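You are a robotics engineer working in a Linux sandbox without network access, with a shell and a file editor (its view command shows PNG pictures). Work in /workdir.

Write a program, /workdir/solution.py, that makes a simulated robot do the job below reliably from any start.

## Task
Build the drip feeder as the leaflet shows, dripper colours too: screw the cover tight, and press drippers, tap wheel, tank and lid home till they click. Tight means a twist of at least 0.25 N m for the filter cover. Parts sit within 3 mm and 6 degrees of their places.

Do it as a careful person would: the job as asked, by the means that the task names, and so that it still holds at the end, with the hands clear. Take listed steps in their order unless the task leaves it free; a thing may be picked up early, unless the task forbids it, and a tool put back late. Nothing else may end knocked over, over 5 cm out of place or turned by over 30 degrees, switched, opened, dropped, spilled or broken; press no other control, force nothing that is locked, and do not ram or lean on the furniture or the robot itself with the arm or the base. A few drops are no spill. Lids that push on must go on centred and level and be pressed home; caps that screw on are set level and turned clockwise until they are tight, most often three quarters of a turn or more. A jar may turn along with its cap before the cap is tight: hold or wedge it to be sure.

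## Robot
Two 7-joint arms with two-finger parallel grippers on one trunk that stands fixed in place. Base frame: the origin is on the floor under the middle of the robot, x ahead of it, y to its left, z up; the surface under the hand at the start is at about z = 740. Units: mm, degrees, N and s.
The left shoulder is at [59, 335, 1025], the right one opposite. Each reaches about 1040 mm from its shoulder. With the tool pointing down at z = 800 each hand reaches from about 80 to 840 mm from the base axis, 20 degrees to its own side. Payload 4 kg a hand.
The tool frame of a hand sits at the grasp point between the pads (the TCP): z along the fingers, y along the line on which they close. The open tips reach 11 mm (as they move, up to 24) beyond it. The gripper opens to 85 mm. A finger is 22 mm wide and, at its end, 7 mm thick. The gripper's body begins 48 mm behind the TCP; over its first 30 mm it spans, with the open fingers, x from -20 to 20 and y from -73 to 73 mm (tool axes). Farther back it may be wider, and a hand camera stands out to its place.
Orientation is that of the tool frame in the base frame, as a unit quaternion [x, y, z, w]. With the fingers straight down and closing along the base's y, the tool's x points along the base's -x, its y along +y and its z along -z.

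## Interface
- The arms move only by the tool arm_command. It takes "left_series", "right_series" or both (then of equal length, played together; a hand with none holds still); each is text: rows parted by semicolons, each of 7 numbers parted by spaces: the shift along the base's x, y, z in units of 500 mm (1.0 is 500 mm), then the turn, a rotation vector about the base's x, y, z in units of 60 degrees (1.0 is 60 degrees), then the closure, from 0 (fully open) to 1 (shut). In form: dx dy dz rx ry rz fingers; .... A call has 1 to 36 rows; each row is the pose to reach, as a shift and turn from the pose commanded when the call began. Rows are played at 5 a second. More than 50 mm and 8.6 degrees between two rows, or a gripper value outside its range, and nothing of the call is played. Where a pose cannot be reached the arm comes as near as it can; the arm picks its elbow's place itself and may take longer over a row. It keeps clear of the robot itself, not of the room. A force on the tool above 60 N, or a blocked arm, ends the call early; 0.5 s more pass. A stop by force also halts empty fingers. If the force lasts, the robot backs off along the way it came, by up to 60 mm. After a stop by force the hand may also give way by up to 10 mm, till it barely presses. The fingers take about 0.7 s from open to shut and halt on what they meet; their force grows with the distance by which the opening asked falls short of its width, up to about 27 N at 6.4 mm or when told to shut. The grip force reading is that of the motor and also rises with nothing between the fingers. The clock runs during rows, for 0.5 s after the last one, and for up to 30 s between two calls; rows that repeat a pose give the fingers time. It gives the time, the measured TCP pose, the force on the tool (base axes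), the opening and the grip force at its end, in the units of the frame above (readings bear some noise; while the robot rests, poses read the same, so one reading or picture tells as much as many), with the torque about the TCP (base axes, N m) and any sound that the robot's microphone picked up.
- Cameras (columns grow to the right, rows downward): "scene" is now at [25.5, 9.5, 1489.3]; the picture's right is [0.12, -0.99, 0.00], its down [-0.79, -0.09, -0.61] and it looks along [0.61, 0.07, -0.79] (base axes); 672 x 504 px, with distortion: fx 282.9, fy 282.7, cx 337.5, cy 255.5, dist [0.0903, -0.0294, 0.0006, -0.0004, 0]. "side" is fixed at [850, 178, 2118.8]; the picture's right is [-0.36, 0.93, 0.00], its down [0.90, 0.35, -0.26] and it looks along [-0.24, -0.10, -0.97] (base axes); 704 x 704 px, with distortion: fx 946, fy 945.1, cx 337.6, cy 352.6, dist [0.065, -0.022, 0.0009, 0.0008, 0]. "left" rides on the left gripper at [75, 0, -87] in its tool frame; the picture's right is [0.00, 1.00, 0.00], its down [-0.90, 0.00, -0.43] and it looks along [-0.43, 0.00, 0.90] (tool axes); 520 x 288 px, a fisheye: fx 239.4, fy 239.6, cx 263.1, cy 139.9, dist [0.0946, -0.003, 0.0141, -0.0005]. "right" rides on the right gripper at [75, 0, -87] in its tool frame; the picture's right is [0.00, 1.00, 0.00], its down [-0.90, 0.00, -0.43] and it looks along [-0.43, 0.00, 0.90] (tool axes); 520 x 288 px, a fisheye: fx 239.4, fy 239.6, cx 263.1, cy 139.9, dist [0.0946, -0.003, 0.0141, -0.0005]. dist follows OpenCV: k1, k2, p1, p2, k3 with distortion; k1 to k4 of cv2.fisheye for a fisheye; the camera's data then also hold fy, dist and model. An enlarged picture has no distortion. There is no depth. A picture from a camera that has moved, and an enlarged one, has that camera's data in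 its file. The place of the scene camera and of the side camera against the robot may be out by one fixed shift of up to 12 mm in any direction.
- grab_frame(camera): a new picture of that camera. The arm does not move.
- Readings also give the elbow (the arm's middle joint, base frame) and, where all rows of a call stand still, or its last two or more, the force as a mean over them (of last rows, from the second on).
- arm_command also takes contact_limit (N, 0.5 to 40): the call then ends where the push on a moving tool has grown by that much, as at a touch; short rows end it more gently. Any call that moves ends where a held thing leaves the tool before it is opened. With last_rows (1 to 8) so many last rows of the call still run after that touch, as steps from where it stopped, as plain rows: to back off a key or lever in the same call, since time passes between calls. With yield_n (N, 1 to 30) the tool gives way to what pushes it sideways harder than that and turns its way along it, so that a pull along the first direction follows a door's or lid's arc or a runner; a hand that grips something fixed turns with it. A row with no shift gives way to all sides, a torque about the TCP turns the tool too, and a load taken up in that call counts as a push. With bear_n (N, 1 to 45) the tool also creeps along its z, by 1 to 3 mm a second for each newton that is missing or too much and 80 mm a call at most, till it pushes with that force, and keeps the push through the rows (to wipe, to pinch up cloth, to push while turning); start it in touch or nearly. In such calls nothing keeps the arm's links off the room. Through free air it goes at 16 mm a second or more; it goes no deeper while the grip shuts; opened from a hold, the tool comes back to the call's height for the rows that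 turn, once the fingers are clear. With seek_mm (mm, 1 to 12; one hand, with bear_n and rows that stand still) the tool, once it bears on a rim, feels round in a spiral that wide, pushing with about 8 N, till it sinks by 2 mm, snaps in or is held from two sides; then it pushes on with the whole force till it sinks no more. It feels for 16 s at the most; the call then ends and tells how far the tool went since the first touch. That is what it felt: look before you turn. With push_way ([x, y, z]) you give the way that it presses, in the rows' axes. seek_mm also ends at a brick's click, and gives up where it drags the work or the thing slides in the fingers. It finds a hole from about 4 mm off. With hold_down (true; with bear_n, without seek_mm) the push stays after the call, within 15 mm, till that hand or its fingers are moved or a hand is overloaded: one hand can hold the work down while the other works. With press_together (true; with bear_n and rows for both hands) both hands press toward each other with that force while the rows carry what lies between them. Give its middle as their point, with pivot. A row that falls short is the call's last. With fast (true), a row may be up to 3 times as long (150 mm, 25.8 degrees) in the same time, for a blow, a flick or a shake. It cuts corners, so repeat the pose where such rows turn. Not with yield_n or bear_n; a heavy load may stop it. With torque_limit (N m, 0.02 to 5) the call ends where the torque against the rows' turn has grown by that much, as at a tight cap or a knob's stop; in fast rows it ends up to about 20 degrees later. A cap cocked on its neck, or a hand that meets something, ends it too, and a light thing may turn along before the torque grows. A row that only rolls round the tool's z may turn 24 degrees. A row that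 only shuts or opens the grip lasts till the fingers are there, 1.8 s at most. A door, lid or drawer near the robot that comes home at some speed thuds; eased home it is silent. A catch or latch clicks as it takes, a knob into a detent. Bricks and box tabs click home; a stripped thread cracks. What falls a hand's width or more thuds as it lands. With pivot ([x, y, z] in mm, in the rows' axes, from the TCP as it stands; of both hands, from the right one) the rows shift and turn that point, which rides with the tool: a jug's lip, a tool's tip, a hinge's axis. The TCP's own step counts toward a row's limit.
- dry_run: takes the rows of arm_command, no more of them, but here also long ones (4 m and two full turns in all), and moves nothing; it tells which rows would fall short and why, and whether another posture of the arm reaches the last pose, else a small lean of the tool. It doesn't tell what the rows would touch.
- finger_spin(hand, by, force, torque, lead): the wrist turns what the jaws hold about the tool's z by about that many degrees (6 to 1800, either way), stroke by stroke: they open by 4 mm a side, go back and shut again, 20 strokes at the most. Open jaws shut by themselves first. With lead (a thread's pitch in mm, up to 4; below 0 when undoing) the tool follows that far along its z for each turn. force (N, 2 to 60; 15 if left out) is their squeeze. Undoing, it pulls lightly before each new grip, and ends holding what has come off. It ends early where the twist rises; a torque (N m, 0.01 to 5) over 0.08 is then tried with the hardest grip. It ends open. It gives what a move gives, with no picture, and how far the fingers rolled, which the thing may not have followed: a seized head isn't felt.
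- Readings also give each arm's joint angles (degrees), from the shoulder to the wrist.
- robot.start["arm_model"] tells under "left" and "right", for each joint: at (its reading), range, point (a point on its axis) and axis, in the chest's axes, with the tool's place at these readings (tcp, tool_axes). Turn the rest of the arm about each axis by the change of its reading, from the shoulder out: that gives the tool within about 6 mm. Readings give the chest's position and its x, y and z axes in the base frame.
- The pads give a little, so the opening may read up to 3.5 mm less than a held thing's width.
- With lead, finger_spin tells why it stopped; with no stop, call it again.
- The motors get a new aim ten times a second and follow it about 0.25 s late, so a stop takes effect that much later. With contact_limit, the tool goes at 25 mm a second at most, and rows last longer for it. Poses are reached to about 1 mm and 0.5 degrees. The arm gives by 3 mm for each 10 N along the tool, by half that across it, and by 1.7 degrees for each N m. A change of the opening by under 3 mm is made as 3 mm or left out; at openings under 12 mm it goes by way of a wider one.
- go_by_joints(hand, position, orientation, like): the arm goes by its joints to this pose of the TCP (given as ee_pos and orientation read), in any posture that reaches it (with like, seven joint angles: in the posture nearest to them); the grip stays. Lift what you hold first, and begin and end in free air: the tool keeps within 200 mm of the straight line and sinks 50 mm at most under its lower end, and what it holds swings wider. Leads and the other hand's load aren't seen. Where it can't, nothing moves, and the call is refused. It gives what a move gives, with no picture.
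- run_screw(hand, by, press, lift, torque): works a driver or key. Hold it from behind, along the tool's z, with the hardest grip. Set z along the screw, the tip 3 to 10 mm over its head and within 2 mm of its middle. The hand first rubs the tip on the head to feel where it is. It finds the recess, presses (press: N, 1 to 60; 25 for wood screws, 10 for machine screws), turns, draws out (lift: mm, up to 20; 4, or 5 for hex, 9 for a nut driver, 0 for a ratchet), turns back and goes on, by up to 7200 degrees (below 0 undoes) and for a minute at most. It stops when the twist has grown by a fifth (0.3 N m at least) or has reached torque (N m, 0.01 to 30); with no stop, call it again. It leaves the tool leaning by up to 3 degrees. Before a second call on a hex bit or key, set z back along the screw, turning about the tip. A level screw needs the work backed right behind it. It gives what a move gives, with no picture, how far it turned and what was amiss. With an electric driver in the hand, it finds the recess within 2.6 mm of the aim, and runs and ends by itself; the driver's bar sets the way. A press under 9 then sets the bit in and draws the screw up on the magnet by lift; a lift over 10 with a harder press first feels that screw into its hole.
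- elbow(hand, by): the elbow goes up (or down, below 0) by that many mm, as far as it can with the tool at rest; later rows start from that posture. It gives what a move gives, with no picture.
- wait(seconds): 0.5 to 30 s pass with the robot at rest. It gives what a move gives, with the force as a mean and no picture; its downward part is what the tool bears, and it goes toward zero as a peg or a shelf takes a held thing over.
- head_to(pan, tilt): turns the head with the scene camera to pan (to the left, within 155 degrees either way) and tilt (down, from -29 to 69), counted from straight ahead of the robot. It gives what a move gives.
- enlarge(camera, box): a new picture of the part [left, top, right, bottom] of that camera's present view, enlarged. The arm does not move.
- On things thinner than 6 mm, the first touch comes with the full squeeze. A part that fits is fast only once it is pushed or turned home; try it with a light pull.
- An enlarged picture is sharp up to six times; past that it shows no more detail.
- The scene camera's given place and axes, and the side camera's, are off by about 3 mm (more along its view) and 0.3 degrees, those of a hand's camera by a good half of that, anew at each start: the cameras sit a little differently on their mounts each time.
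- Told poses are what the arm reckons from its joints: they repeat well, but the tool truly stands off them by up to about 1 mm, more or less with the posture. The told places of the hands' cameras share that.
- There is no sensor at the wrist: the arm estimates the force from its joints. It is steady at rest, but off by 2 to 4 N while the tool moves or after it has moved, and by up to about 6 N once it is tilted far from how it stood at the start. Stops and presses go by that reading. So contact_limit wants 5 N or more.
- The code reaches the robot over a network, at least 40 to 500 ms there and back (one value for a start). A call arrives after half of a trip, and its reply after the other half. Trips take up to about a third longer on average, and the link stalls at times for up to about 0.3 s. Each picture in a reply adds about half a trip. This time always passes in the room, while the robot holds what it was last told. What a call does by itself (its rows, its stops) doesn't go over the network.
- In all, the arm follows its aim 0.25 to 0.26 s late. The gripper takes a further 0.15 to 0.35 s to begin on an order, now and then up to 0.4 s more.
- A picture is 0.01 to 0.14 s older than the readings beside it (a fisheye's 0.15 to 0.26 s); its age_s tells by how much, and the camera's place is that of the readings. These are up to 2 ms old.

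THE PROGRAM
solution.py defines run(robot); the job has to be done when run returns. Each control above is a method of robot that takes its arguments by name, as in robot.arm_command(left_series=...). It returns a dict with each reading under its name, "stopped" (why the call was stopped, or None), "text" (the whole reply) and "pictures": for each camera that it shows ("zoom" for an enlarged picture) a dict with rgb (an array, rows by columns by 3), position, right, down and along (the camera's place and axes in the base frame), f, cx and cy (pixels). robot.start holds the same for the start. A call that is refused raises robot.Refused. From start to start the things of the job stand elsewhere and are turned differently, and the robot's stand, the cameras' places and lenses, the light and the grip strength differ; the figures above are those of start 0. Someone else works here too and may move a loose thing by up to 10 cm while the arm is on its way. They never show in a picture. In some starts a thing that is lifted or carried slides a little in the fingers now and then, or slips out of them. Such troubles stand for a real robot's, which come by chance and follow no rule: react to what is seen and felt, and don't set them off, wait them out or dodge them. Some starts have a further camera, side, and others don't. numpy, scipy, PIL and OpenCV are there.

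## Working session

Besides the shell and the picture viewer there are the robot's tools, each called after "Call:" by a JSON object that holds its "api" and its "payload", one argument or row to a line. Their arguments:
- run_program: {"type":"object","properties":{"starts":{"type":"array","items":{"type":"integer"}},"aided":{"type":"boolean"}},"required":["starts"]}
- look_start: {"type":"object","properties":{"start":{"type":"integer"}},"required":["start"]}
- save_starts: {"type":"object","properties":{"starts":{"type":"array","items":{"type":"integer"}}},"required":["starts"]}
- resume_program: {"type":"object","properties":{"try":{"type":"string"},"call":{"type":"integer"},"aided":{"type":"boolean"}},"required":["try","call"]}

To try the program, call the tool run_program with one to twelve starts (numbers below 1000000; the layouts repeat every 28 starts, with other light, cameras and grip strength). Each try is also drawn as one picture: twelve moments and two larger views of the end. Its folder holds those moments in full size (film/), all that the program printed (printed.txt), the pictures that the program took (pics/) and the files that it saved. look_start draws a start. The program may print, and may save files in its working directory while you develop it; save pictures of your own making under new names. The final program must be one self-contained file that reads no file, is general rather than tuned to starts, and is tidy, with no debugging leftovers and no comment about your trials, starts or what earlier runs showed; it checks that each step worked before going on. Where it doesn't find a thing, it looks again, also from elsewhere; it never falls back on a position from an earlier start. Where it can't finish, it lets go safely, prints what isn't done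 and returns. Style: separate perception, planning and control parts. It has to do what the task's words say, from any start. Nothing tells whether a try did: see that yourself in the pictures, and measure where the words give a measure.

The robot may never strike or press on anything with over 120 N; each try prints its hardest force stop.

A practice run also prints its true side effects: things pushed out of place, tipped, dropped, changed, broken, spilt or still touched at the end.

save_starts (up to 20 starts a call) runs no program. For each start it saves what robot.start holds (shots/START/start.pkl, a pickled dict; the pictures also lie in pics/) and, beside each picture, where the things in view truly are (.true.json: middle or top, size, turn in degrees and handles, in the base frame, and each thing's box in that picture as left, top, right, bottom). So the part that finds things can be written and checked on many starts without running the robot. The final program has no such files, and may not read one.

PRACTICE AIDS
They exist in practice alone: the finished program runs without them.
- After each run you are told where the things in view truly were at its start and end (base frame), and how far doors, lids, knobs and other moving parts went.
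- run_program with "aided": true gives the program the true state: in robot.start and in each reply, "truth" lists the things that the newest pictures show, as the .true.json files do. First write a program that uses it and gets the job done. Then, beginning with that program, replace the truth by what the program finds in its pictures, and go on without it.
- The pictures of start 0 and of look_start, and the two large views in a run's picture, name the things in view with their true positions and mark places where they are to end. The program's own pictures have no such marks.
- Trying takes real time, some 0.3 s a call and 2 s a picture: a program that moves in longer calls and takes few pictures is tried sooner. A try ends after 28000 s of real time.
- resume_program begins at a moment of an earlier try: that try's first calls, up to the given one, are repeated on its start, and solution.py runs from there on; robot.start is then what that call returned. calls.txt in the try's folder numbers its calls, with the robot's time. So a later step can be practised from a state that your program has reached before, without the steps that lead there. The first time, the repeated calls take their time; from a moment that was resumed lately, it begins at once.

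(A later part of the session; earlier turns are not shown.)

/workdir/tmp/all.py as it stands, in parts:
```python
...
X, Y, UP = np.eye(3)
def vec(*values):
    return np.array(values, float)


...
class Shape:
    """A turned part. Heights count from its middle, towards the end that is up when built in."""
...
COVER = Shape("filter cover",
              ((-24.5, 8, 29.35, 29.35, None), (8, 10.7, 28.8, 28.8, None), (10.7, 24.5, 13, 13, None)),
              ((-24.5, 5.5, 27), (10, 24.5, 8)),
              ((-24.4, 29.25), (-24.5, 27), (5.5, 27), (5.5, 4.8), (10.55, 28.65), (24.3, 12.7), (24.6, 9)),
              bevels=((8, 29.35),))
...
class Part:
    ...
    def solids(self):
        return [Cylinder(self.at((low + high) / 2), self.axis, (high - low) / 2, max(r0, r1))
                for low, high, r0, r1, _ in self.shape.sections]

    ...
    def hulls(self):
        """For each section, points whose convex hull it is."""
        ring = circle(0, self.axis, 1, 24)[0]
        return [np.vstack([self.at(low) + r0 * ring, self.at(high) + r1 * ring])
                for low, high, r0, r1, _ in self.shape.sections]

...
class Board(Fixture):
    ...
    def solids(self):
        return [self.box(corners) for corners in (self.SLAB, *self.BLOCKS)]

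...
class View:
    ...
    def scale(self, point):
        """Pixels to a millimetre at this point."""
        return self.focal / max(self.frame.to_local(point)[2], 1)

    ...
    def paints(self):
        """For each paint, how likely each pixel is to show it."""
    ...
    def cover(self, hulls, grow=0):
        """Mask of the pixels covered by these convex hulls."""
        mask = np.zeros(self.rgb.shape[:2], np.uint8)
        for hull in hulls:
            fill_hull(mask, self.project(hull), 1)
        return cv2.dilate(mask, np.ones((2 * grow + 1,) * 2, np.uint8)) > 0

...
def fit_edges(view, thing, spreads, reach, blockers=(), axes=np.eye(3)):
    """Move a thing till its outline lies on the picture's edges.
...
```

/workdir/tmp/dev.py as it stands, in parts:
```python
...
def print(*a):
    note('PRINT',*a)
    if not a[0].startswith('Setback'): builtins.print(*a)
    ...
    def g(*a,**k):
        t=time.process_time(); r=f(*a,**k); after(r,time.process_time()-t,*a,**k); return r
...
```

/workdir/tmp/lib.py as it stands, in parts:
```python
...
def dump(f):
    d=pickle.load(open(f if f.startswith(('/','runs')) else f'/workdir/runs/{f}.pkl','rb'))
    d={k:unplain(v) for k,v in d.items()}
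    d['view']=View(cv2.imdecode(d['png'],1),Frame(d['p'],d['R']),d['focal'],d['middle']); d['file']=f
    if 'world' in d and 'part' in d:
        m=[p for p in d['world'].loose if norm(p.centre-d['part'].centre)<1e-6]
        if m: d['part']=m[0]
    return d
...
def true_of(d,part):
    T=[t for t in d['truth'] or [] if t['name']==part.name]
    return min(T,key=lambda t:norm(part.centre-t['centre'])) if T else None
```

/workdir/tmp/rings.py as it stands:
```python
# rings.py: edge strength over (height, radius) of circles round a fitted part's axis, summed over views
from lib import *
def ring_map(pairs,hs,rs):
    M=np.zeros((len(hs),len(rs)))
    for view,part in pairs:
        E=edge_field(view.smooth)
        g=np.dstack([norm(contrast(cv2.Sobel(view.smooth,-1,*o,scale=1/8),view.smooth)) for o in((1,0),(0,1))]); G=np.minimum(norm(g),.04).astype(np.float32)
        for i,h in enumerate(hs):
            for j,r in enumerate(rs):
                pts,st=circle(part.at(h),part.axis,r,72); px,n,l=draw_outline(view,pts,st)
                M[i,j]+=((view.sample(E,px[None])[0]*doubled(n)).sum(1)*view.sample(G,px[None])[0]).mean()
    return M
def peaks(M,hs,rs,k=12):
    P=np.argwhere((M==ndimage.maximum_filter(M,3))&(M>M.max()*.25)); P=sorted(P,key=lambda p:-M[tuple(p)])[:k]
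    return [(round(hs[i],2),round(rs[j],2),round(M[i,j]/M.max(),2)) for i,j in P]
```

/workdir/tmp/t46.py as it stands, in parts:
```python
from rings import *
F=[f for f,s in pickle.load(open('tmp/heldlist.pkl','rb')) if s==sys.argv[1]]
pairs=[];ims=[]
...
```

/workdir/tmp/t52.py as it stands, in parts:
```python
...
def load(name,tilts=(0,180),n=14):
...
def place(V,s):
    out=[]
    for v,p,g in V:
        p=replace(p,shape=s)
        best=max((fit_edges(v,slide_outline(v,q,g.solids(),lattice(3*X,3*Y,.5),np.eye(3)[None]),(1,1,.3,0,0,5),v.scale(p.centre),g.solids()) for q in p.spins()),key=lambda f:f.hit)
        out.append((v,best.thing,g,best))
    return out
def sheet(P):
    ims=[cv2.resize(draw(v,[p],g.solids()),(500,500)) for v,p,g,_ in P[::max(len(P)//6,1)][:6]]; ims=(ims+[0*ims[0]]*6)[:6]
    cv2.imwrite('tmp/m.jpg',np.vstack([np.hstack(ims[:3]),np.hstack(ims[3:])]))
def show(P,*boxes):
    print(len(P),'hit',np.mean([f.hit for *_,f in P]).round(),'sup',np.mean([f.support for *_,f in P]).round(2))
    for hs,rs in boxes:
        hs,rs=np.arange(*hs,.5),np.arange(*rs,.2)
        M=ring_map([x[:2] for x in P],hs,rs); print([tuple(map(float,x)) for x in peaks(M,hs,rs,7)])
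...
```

View /workdir/tmp/m.jpg

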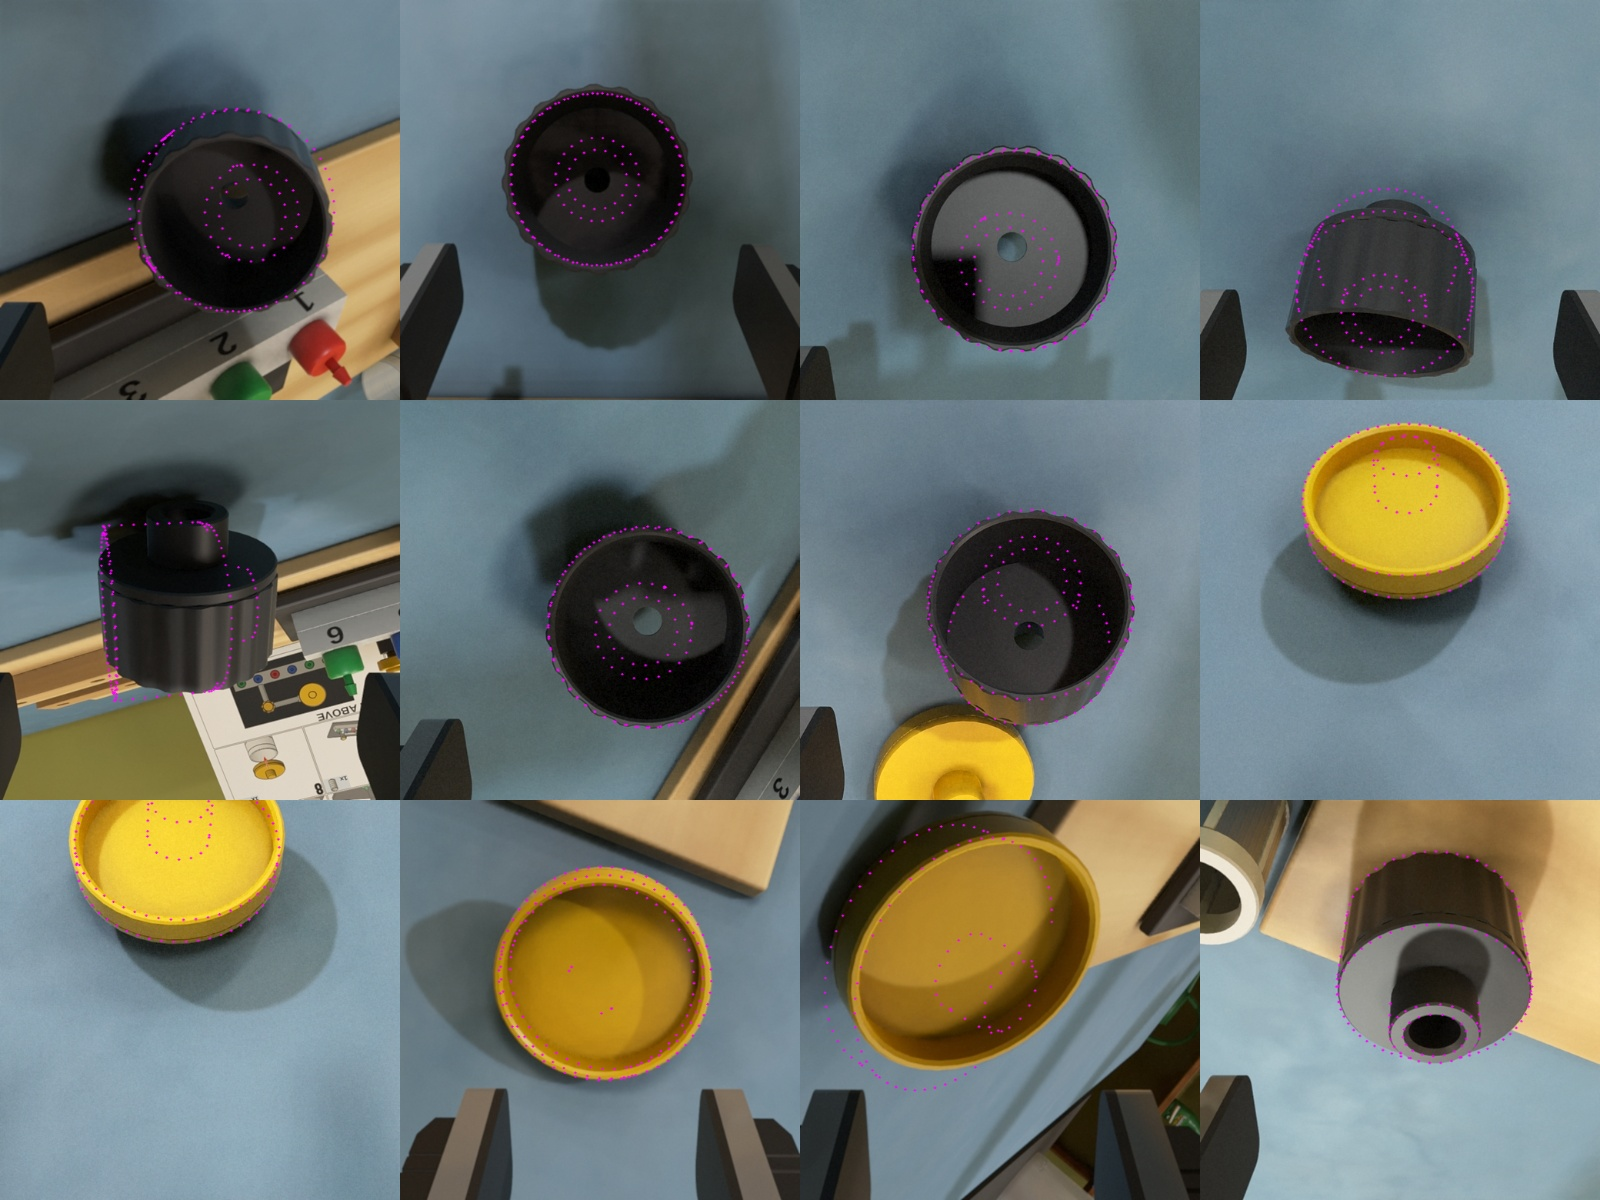

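```bash
cd /workdir && export OMP_NUM_THREADS=1 OPENBLAS_NUM_THREADS=1 && cat > tmp/t53.py <<'EOF'
from t52 import *
V=load('filter cover',n=20)
for t in (0,180):
    P=place(V[t],COVER)
    print(t,'sup',np.round([f.support for *_,f in P],2))
    for paint in ('black','grey','table'):
        print(paint,np.round([v.paints[paint][v.cover(p.hulls())].mean() for v,p,g,f in P],2))
P=place(V[0],COVER); show(P,((-27,-21),(27,31.5)),((5,13),(27,31)),((9,13),(11,15)),((22,27),(7,15))); sheet(P)
EOF
python3 tmp/t53.py
```

```text
0 sup [0.71 0.62 0.65 0.66 0.68 0.73 0.73 0.63 0.57 0.5  0.54 0.62 0.57 0.76]
black [0.8  0.6  0.76 0.73 0.77 0.91 0.8  0.76 0.86 0.79 0.64 0.87 0.3  0.52]
grey [0.92 0.84 0.92 0.92 0.94 0.96 0.88 0.87 0.94 0.91 0.87 0.9  0.77 0.85]
table [0.02 0.   0.06 0.07 0.02 0.   0.11 0.01 0.04 0.04 0.01 0.09 0.02 0.01]
180 sup [0.53 0.52 0.52 0.54 0.56 0.84 0.61 0.5  0.67 0.67 0.65 0.61 0.6  0.7  0.72 0.66 0.76 0.8  0.81 0.49 0.56]
black [0.87 0.84 0.85 0.81 0.83 0.88 0.88 0.9  0.9  0.53 0.81 0.9  0.84 0.84 0.92 0.88 0.92 0.85 0.94 0.85 0.82]
grey [0.88 0.86 0.87 0.84 0.85 0.98 0.93 0.93 0.93 0.56 0.87 0.93 0.88 0.9  0.96 0.92 0.98 0.98 0.98 0.89 0.9 ]
table [0.11 0.13 0.12 0.15 0.11 0.02 0.06 0.05 0.07 0.41 0.05 0.06 0.05 0.07 0.01 0.03 0.01 0.01 0.01 0.08 0.09]
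14 hit 301.0 sup 0.64
[(-23.0, 29.4, 1.0)]
[(9.5, 28.8, 1.0)]
[(10.0, 13.0, 1.0)]
[(23.5, 7.4, 1.0), (25.5, 9.0, 0.86), (24.5, 12.8, 0.74), (22.0, 11.0, 0.31)]
```

View /workdir/tmp/m.jpg

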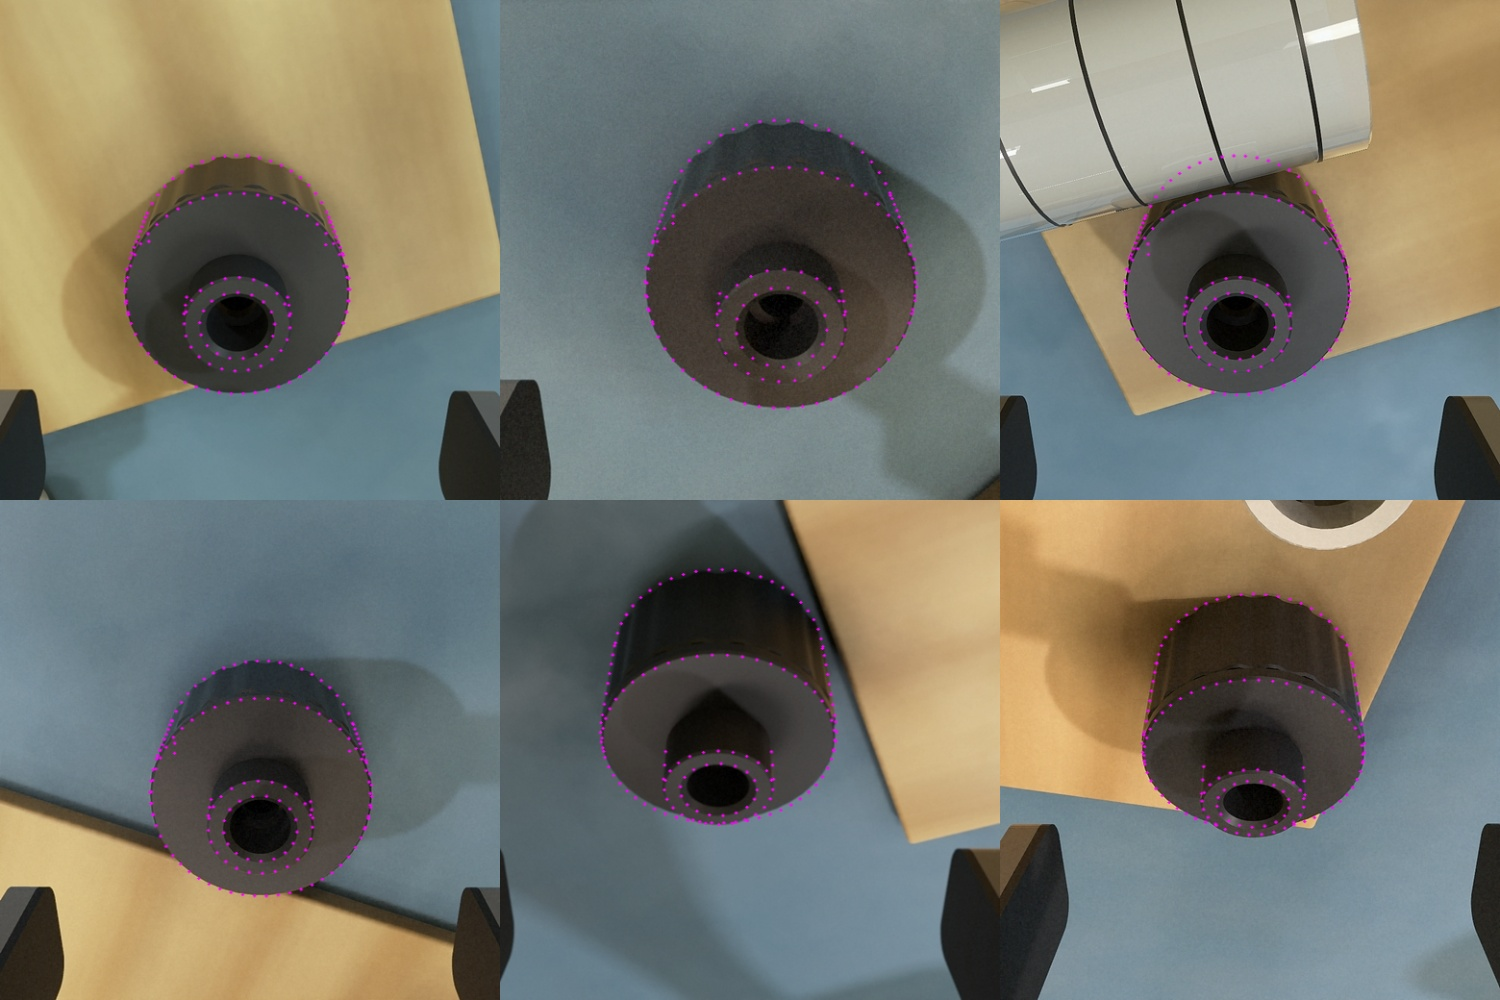

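```bash
cd /workdir && export OMP_NUM_THREADS=1 OPENBLAS_NUM_THREADS=1 && cat > tmp/t54.py <<'EOF'
from t52 import *
V=load('filter cover',n=12)
P=place(V[0]+V[180],COVER)
for f,s in pickle.load(open('tmp/heldlist.pkl','rb')):
    if s=='filter cover':
        d=dump(f); t=true_of(d,d['part'])
        if t and t['tilt']==0: P+=place([(d['view'],replace(d['part'],centre=vec(*t['centre']),axis=UP),d['gripper'])],COVER)
print(len(P))
def shape(x):
    return Shape("filter cover",((-24.5,8,x[1]+.1,x[1]+.1,None),(8,x[8]+.1,x[9]+.15,x[9]+.15,None),(x[8]+.1,24.5,13,13,None)),((-24.5,x[4],x[3]),(10,24.5,x[13])),
        ((x[0],x[1]),(x[2],x[3]),(x[4],x[3]),(x[6],x[7]),(x[8],x[9]),(x[10],x[11]),(x[12],x[13]),(x[8]+.2,13.05)),bevels=((8,x[1]+.1),))
def merit(s):
    F=[fit_edges(v,replace(p,shape=s),(1,1,.2,0,0,0),v.scale(p.centre),g.solids()) for v,p,g,_ in P]
    return np.array([np.mean([f.hit*f.support for f in F]),np.mean([f.support for f in F])])
print(merit(COVER))
x=vec(-24.4,29.25,-24.5,27,5.5,27,5.5,4.8,9.8,28.8,24.4,12.8,24.2,7.6); best=merit(shape(x)); print(best)
for step in (1,.5,.25):
    for i in [0,1,2,3,4,6,7,8,9,10,11,12,13]:
        for s in (1,-1):
            y=x.copy(); y[i]+=s*step*(1 if i%2==0 else .4); m=merit(shape(y))
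            if m[0]>best[0]: x,best=y,m; break
    print(x,best,flush=True)
EOF
time python3 tmp/t54.py
```

```text
32
[214.31   0.63]
[242.32   0.66]
[-24.4   29.25 -23.5   27.     5.5   27.     5.5    4.8    9.8   28.8   24.4   12.8   23.2    7.6 ] [252.73   0.69]
[-24.4   29.05 -24.    27.     5.5   27.     5.5    5.     9.8   28.8   24.4   13.    23.2    7.6 ] [270.6    0.71]
[-24.65  29.15 -24.    27.     5.25  27.     5.5    4.9    9.55  28.9   24.65  13.1   23.45   7.5 ] [291.05   0.73]
real	0m28.224s
user	0m27.394s
sys	0m0.684s
```

```bash
cd /workdir; ls; ls src tmp | head -150; wc -l src/*.py; cat mk.sh
```

```text
mk.sh
old
pics
runs
shots
solution.py
src
start0
tmp
src:
a_geometry.py
b_models.py
c_perception.py
d_kinematics.py
e1_paths.py
e2_grasps.py
f_control.py
g_cell.py
h_task.py

tmp:
all.py
cam.py
col.py
collect.py
data.py
dev.py
e.py
e1.py
e100.py
e101.py
e102.py
e103.py
e104.py
e105.py
e106.py
e107.py
ed.py
fail_0_10.pkl
fail_0_16.pkl
fail_0_19.pkl
flip.py
held.sh
held0.pkl
held1.pkl
heldlist.pkl
lg.sh
lib.py
lib0.py
m.jpg
m.png
m1.jpg
m1.png
m2.jpg
m2.png
mont.py
near.pkl
o0.txt
o1.txt
o_009_start3.png
o_009_start5.png
p_err.py
rect.py
rings.py
s1.py
sim.py
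sim0.txt
sim_out0.txt
sum.sh
t1.py
t10.py
t11.py
t12.py
t13.py
t14.py
t15.py
t16.py
t17.py
t18.py
t19.py
t2.py
t20.py
t3.py
t30.py
t31.py
t32.py
t33.py
t34.py
t35.py
t4.py
t40.py
t41.py
t42.py
t43.py
t44.py
t45.py
t46.py
t47.py
t48.py
t49.py
t5.py
t50.py
t51.py
t52.py
t53.py
t54.py
t6.py
t7.py
t8.py
t9.py
w0.png
w13.png
w14.png
w16.png
w21.png
w4.png
w7.png
w8.png
worlds.pkl
   144 src/a_geometry.py
   520 src/b_models.py
   588 src/c_perception.py
   106 src/d_kinematics.py
   153 src/e1_paths.py
   291 src/e2_grasps.py
   165 src/f_control.py
   219 src/g_cell.py
   240 src/h_task.py
  2426 total
#!/bin/bash
cd /workdir; if [ "$1" = final ]; then cat src/*.py > solution.py; else cat src/*.py tmp/dev.py $1 > solution.py; fi; python3 -c "import ast;ast.parse(open('solution.py').read())"; python3 -m pyflakes solution.py 2>/dev/null
```

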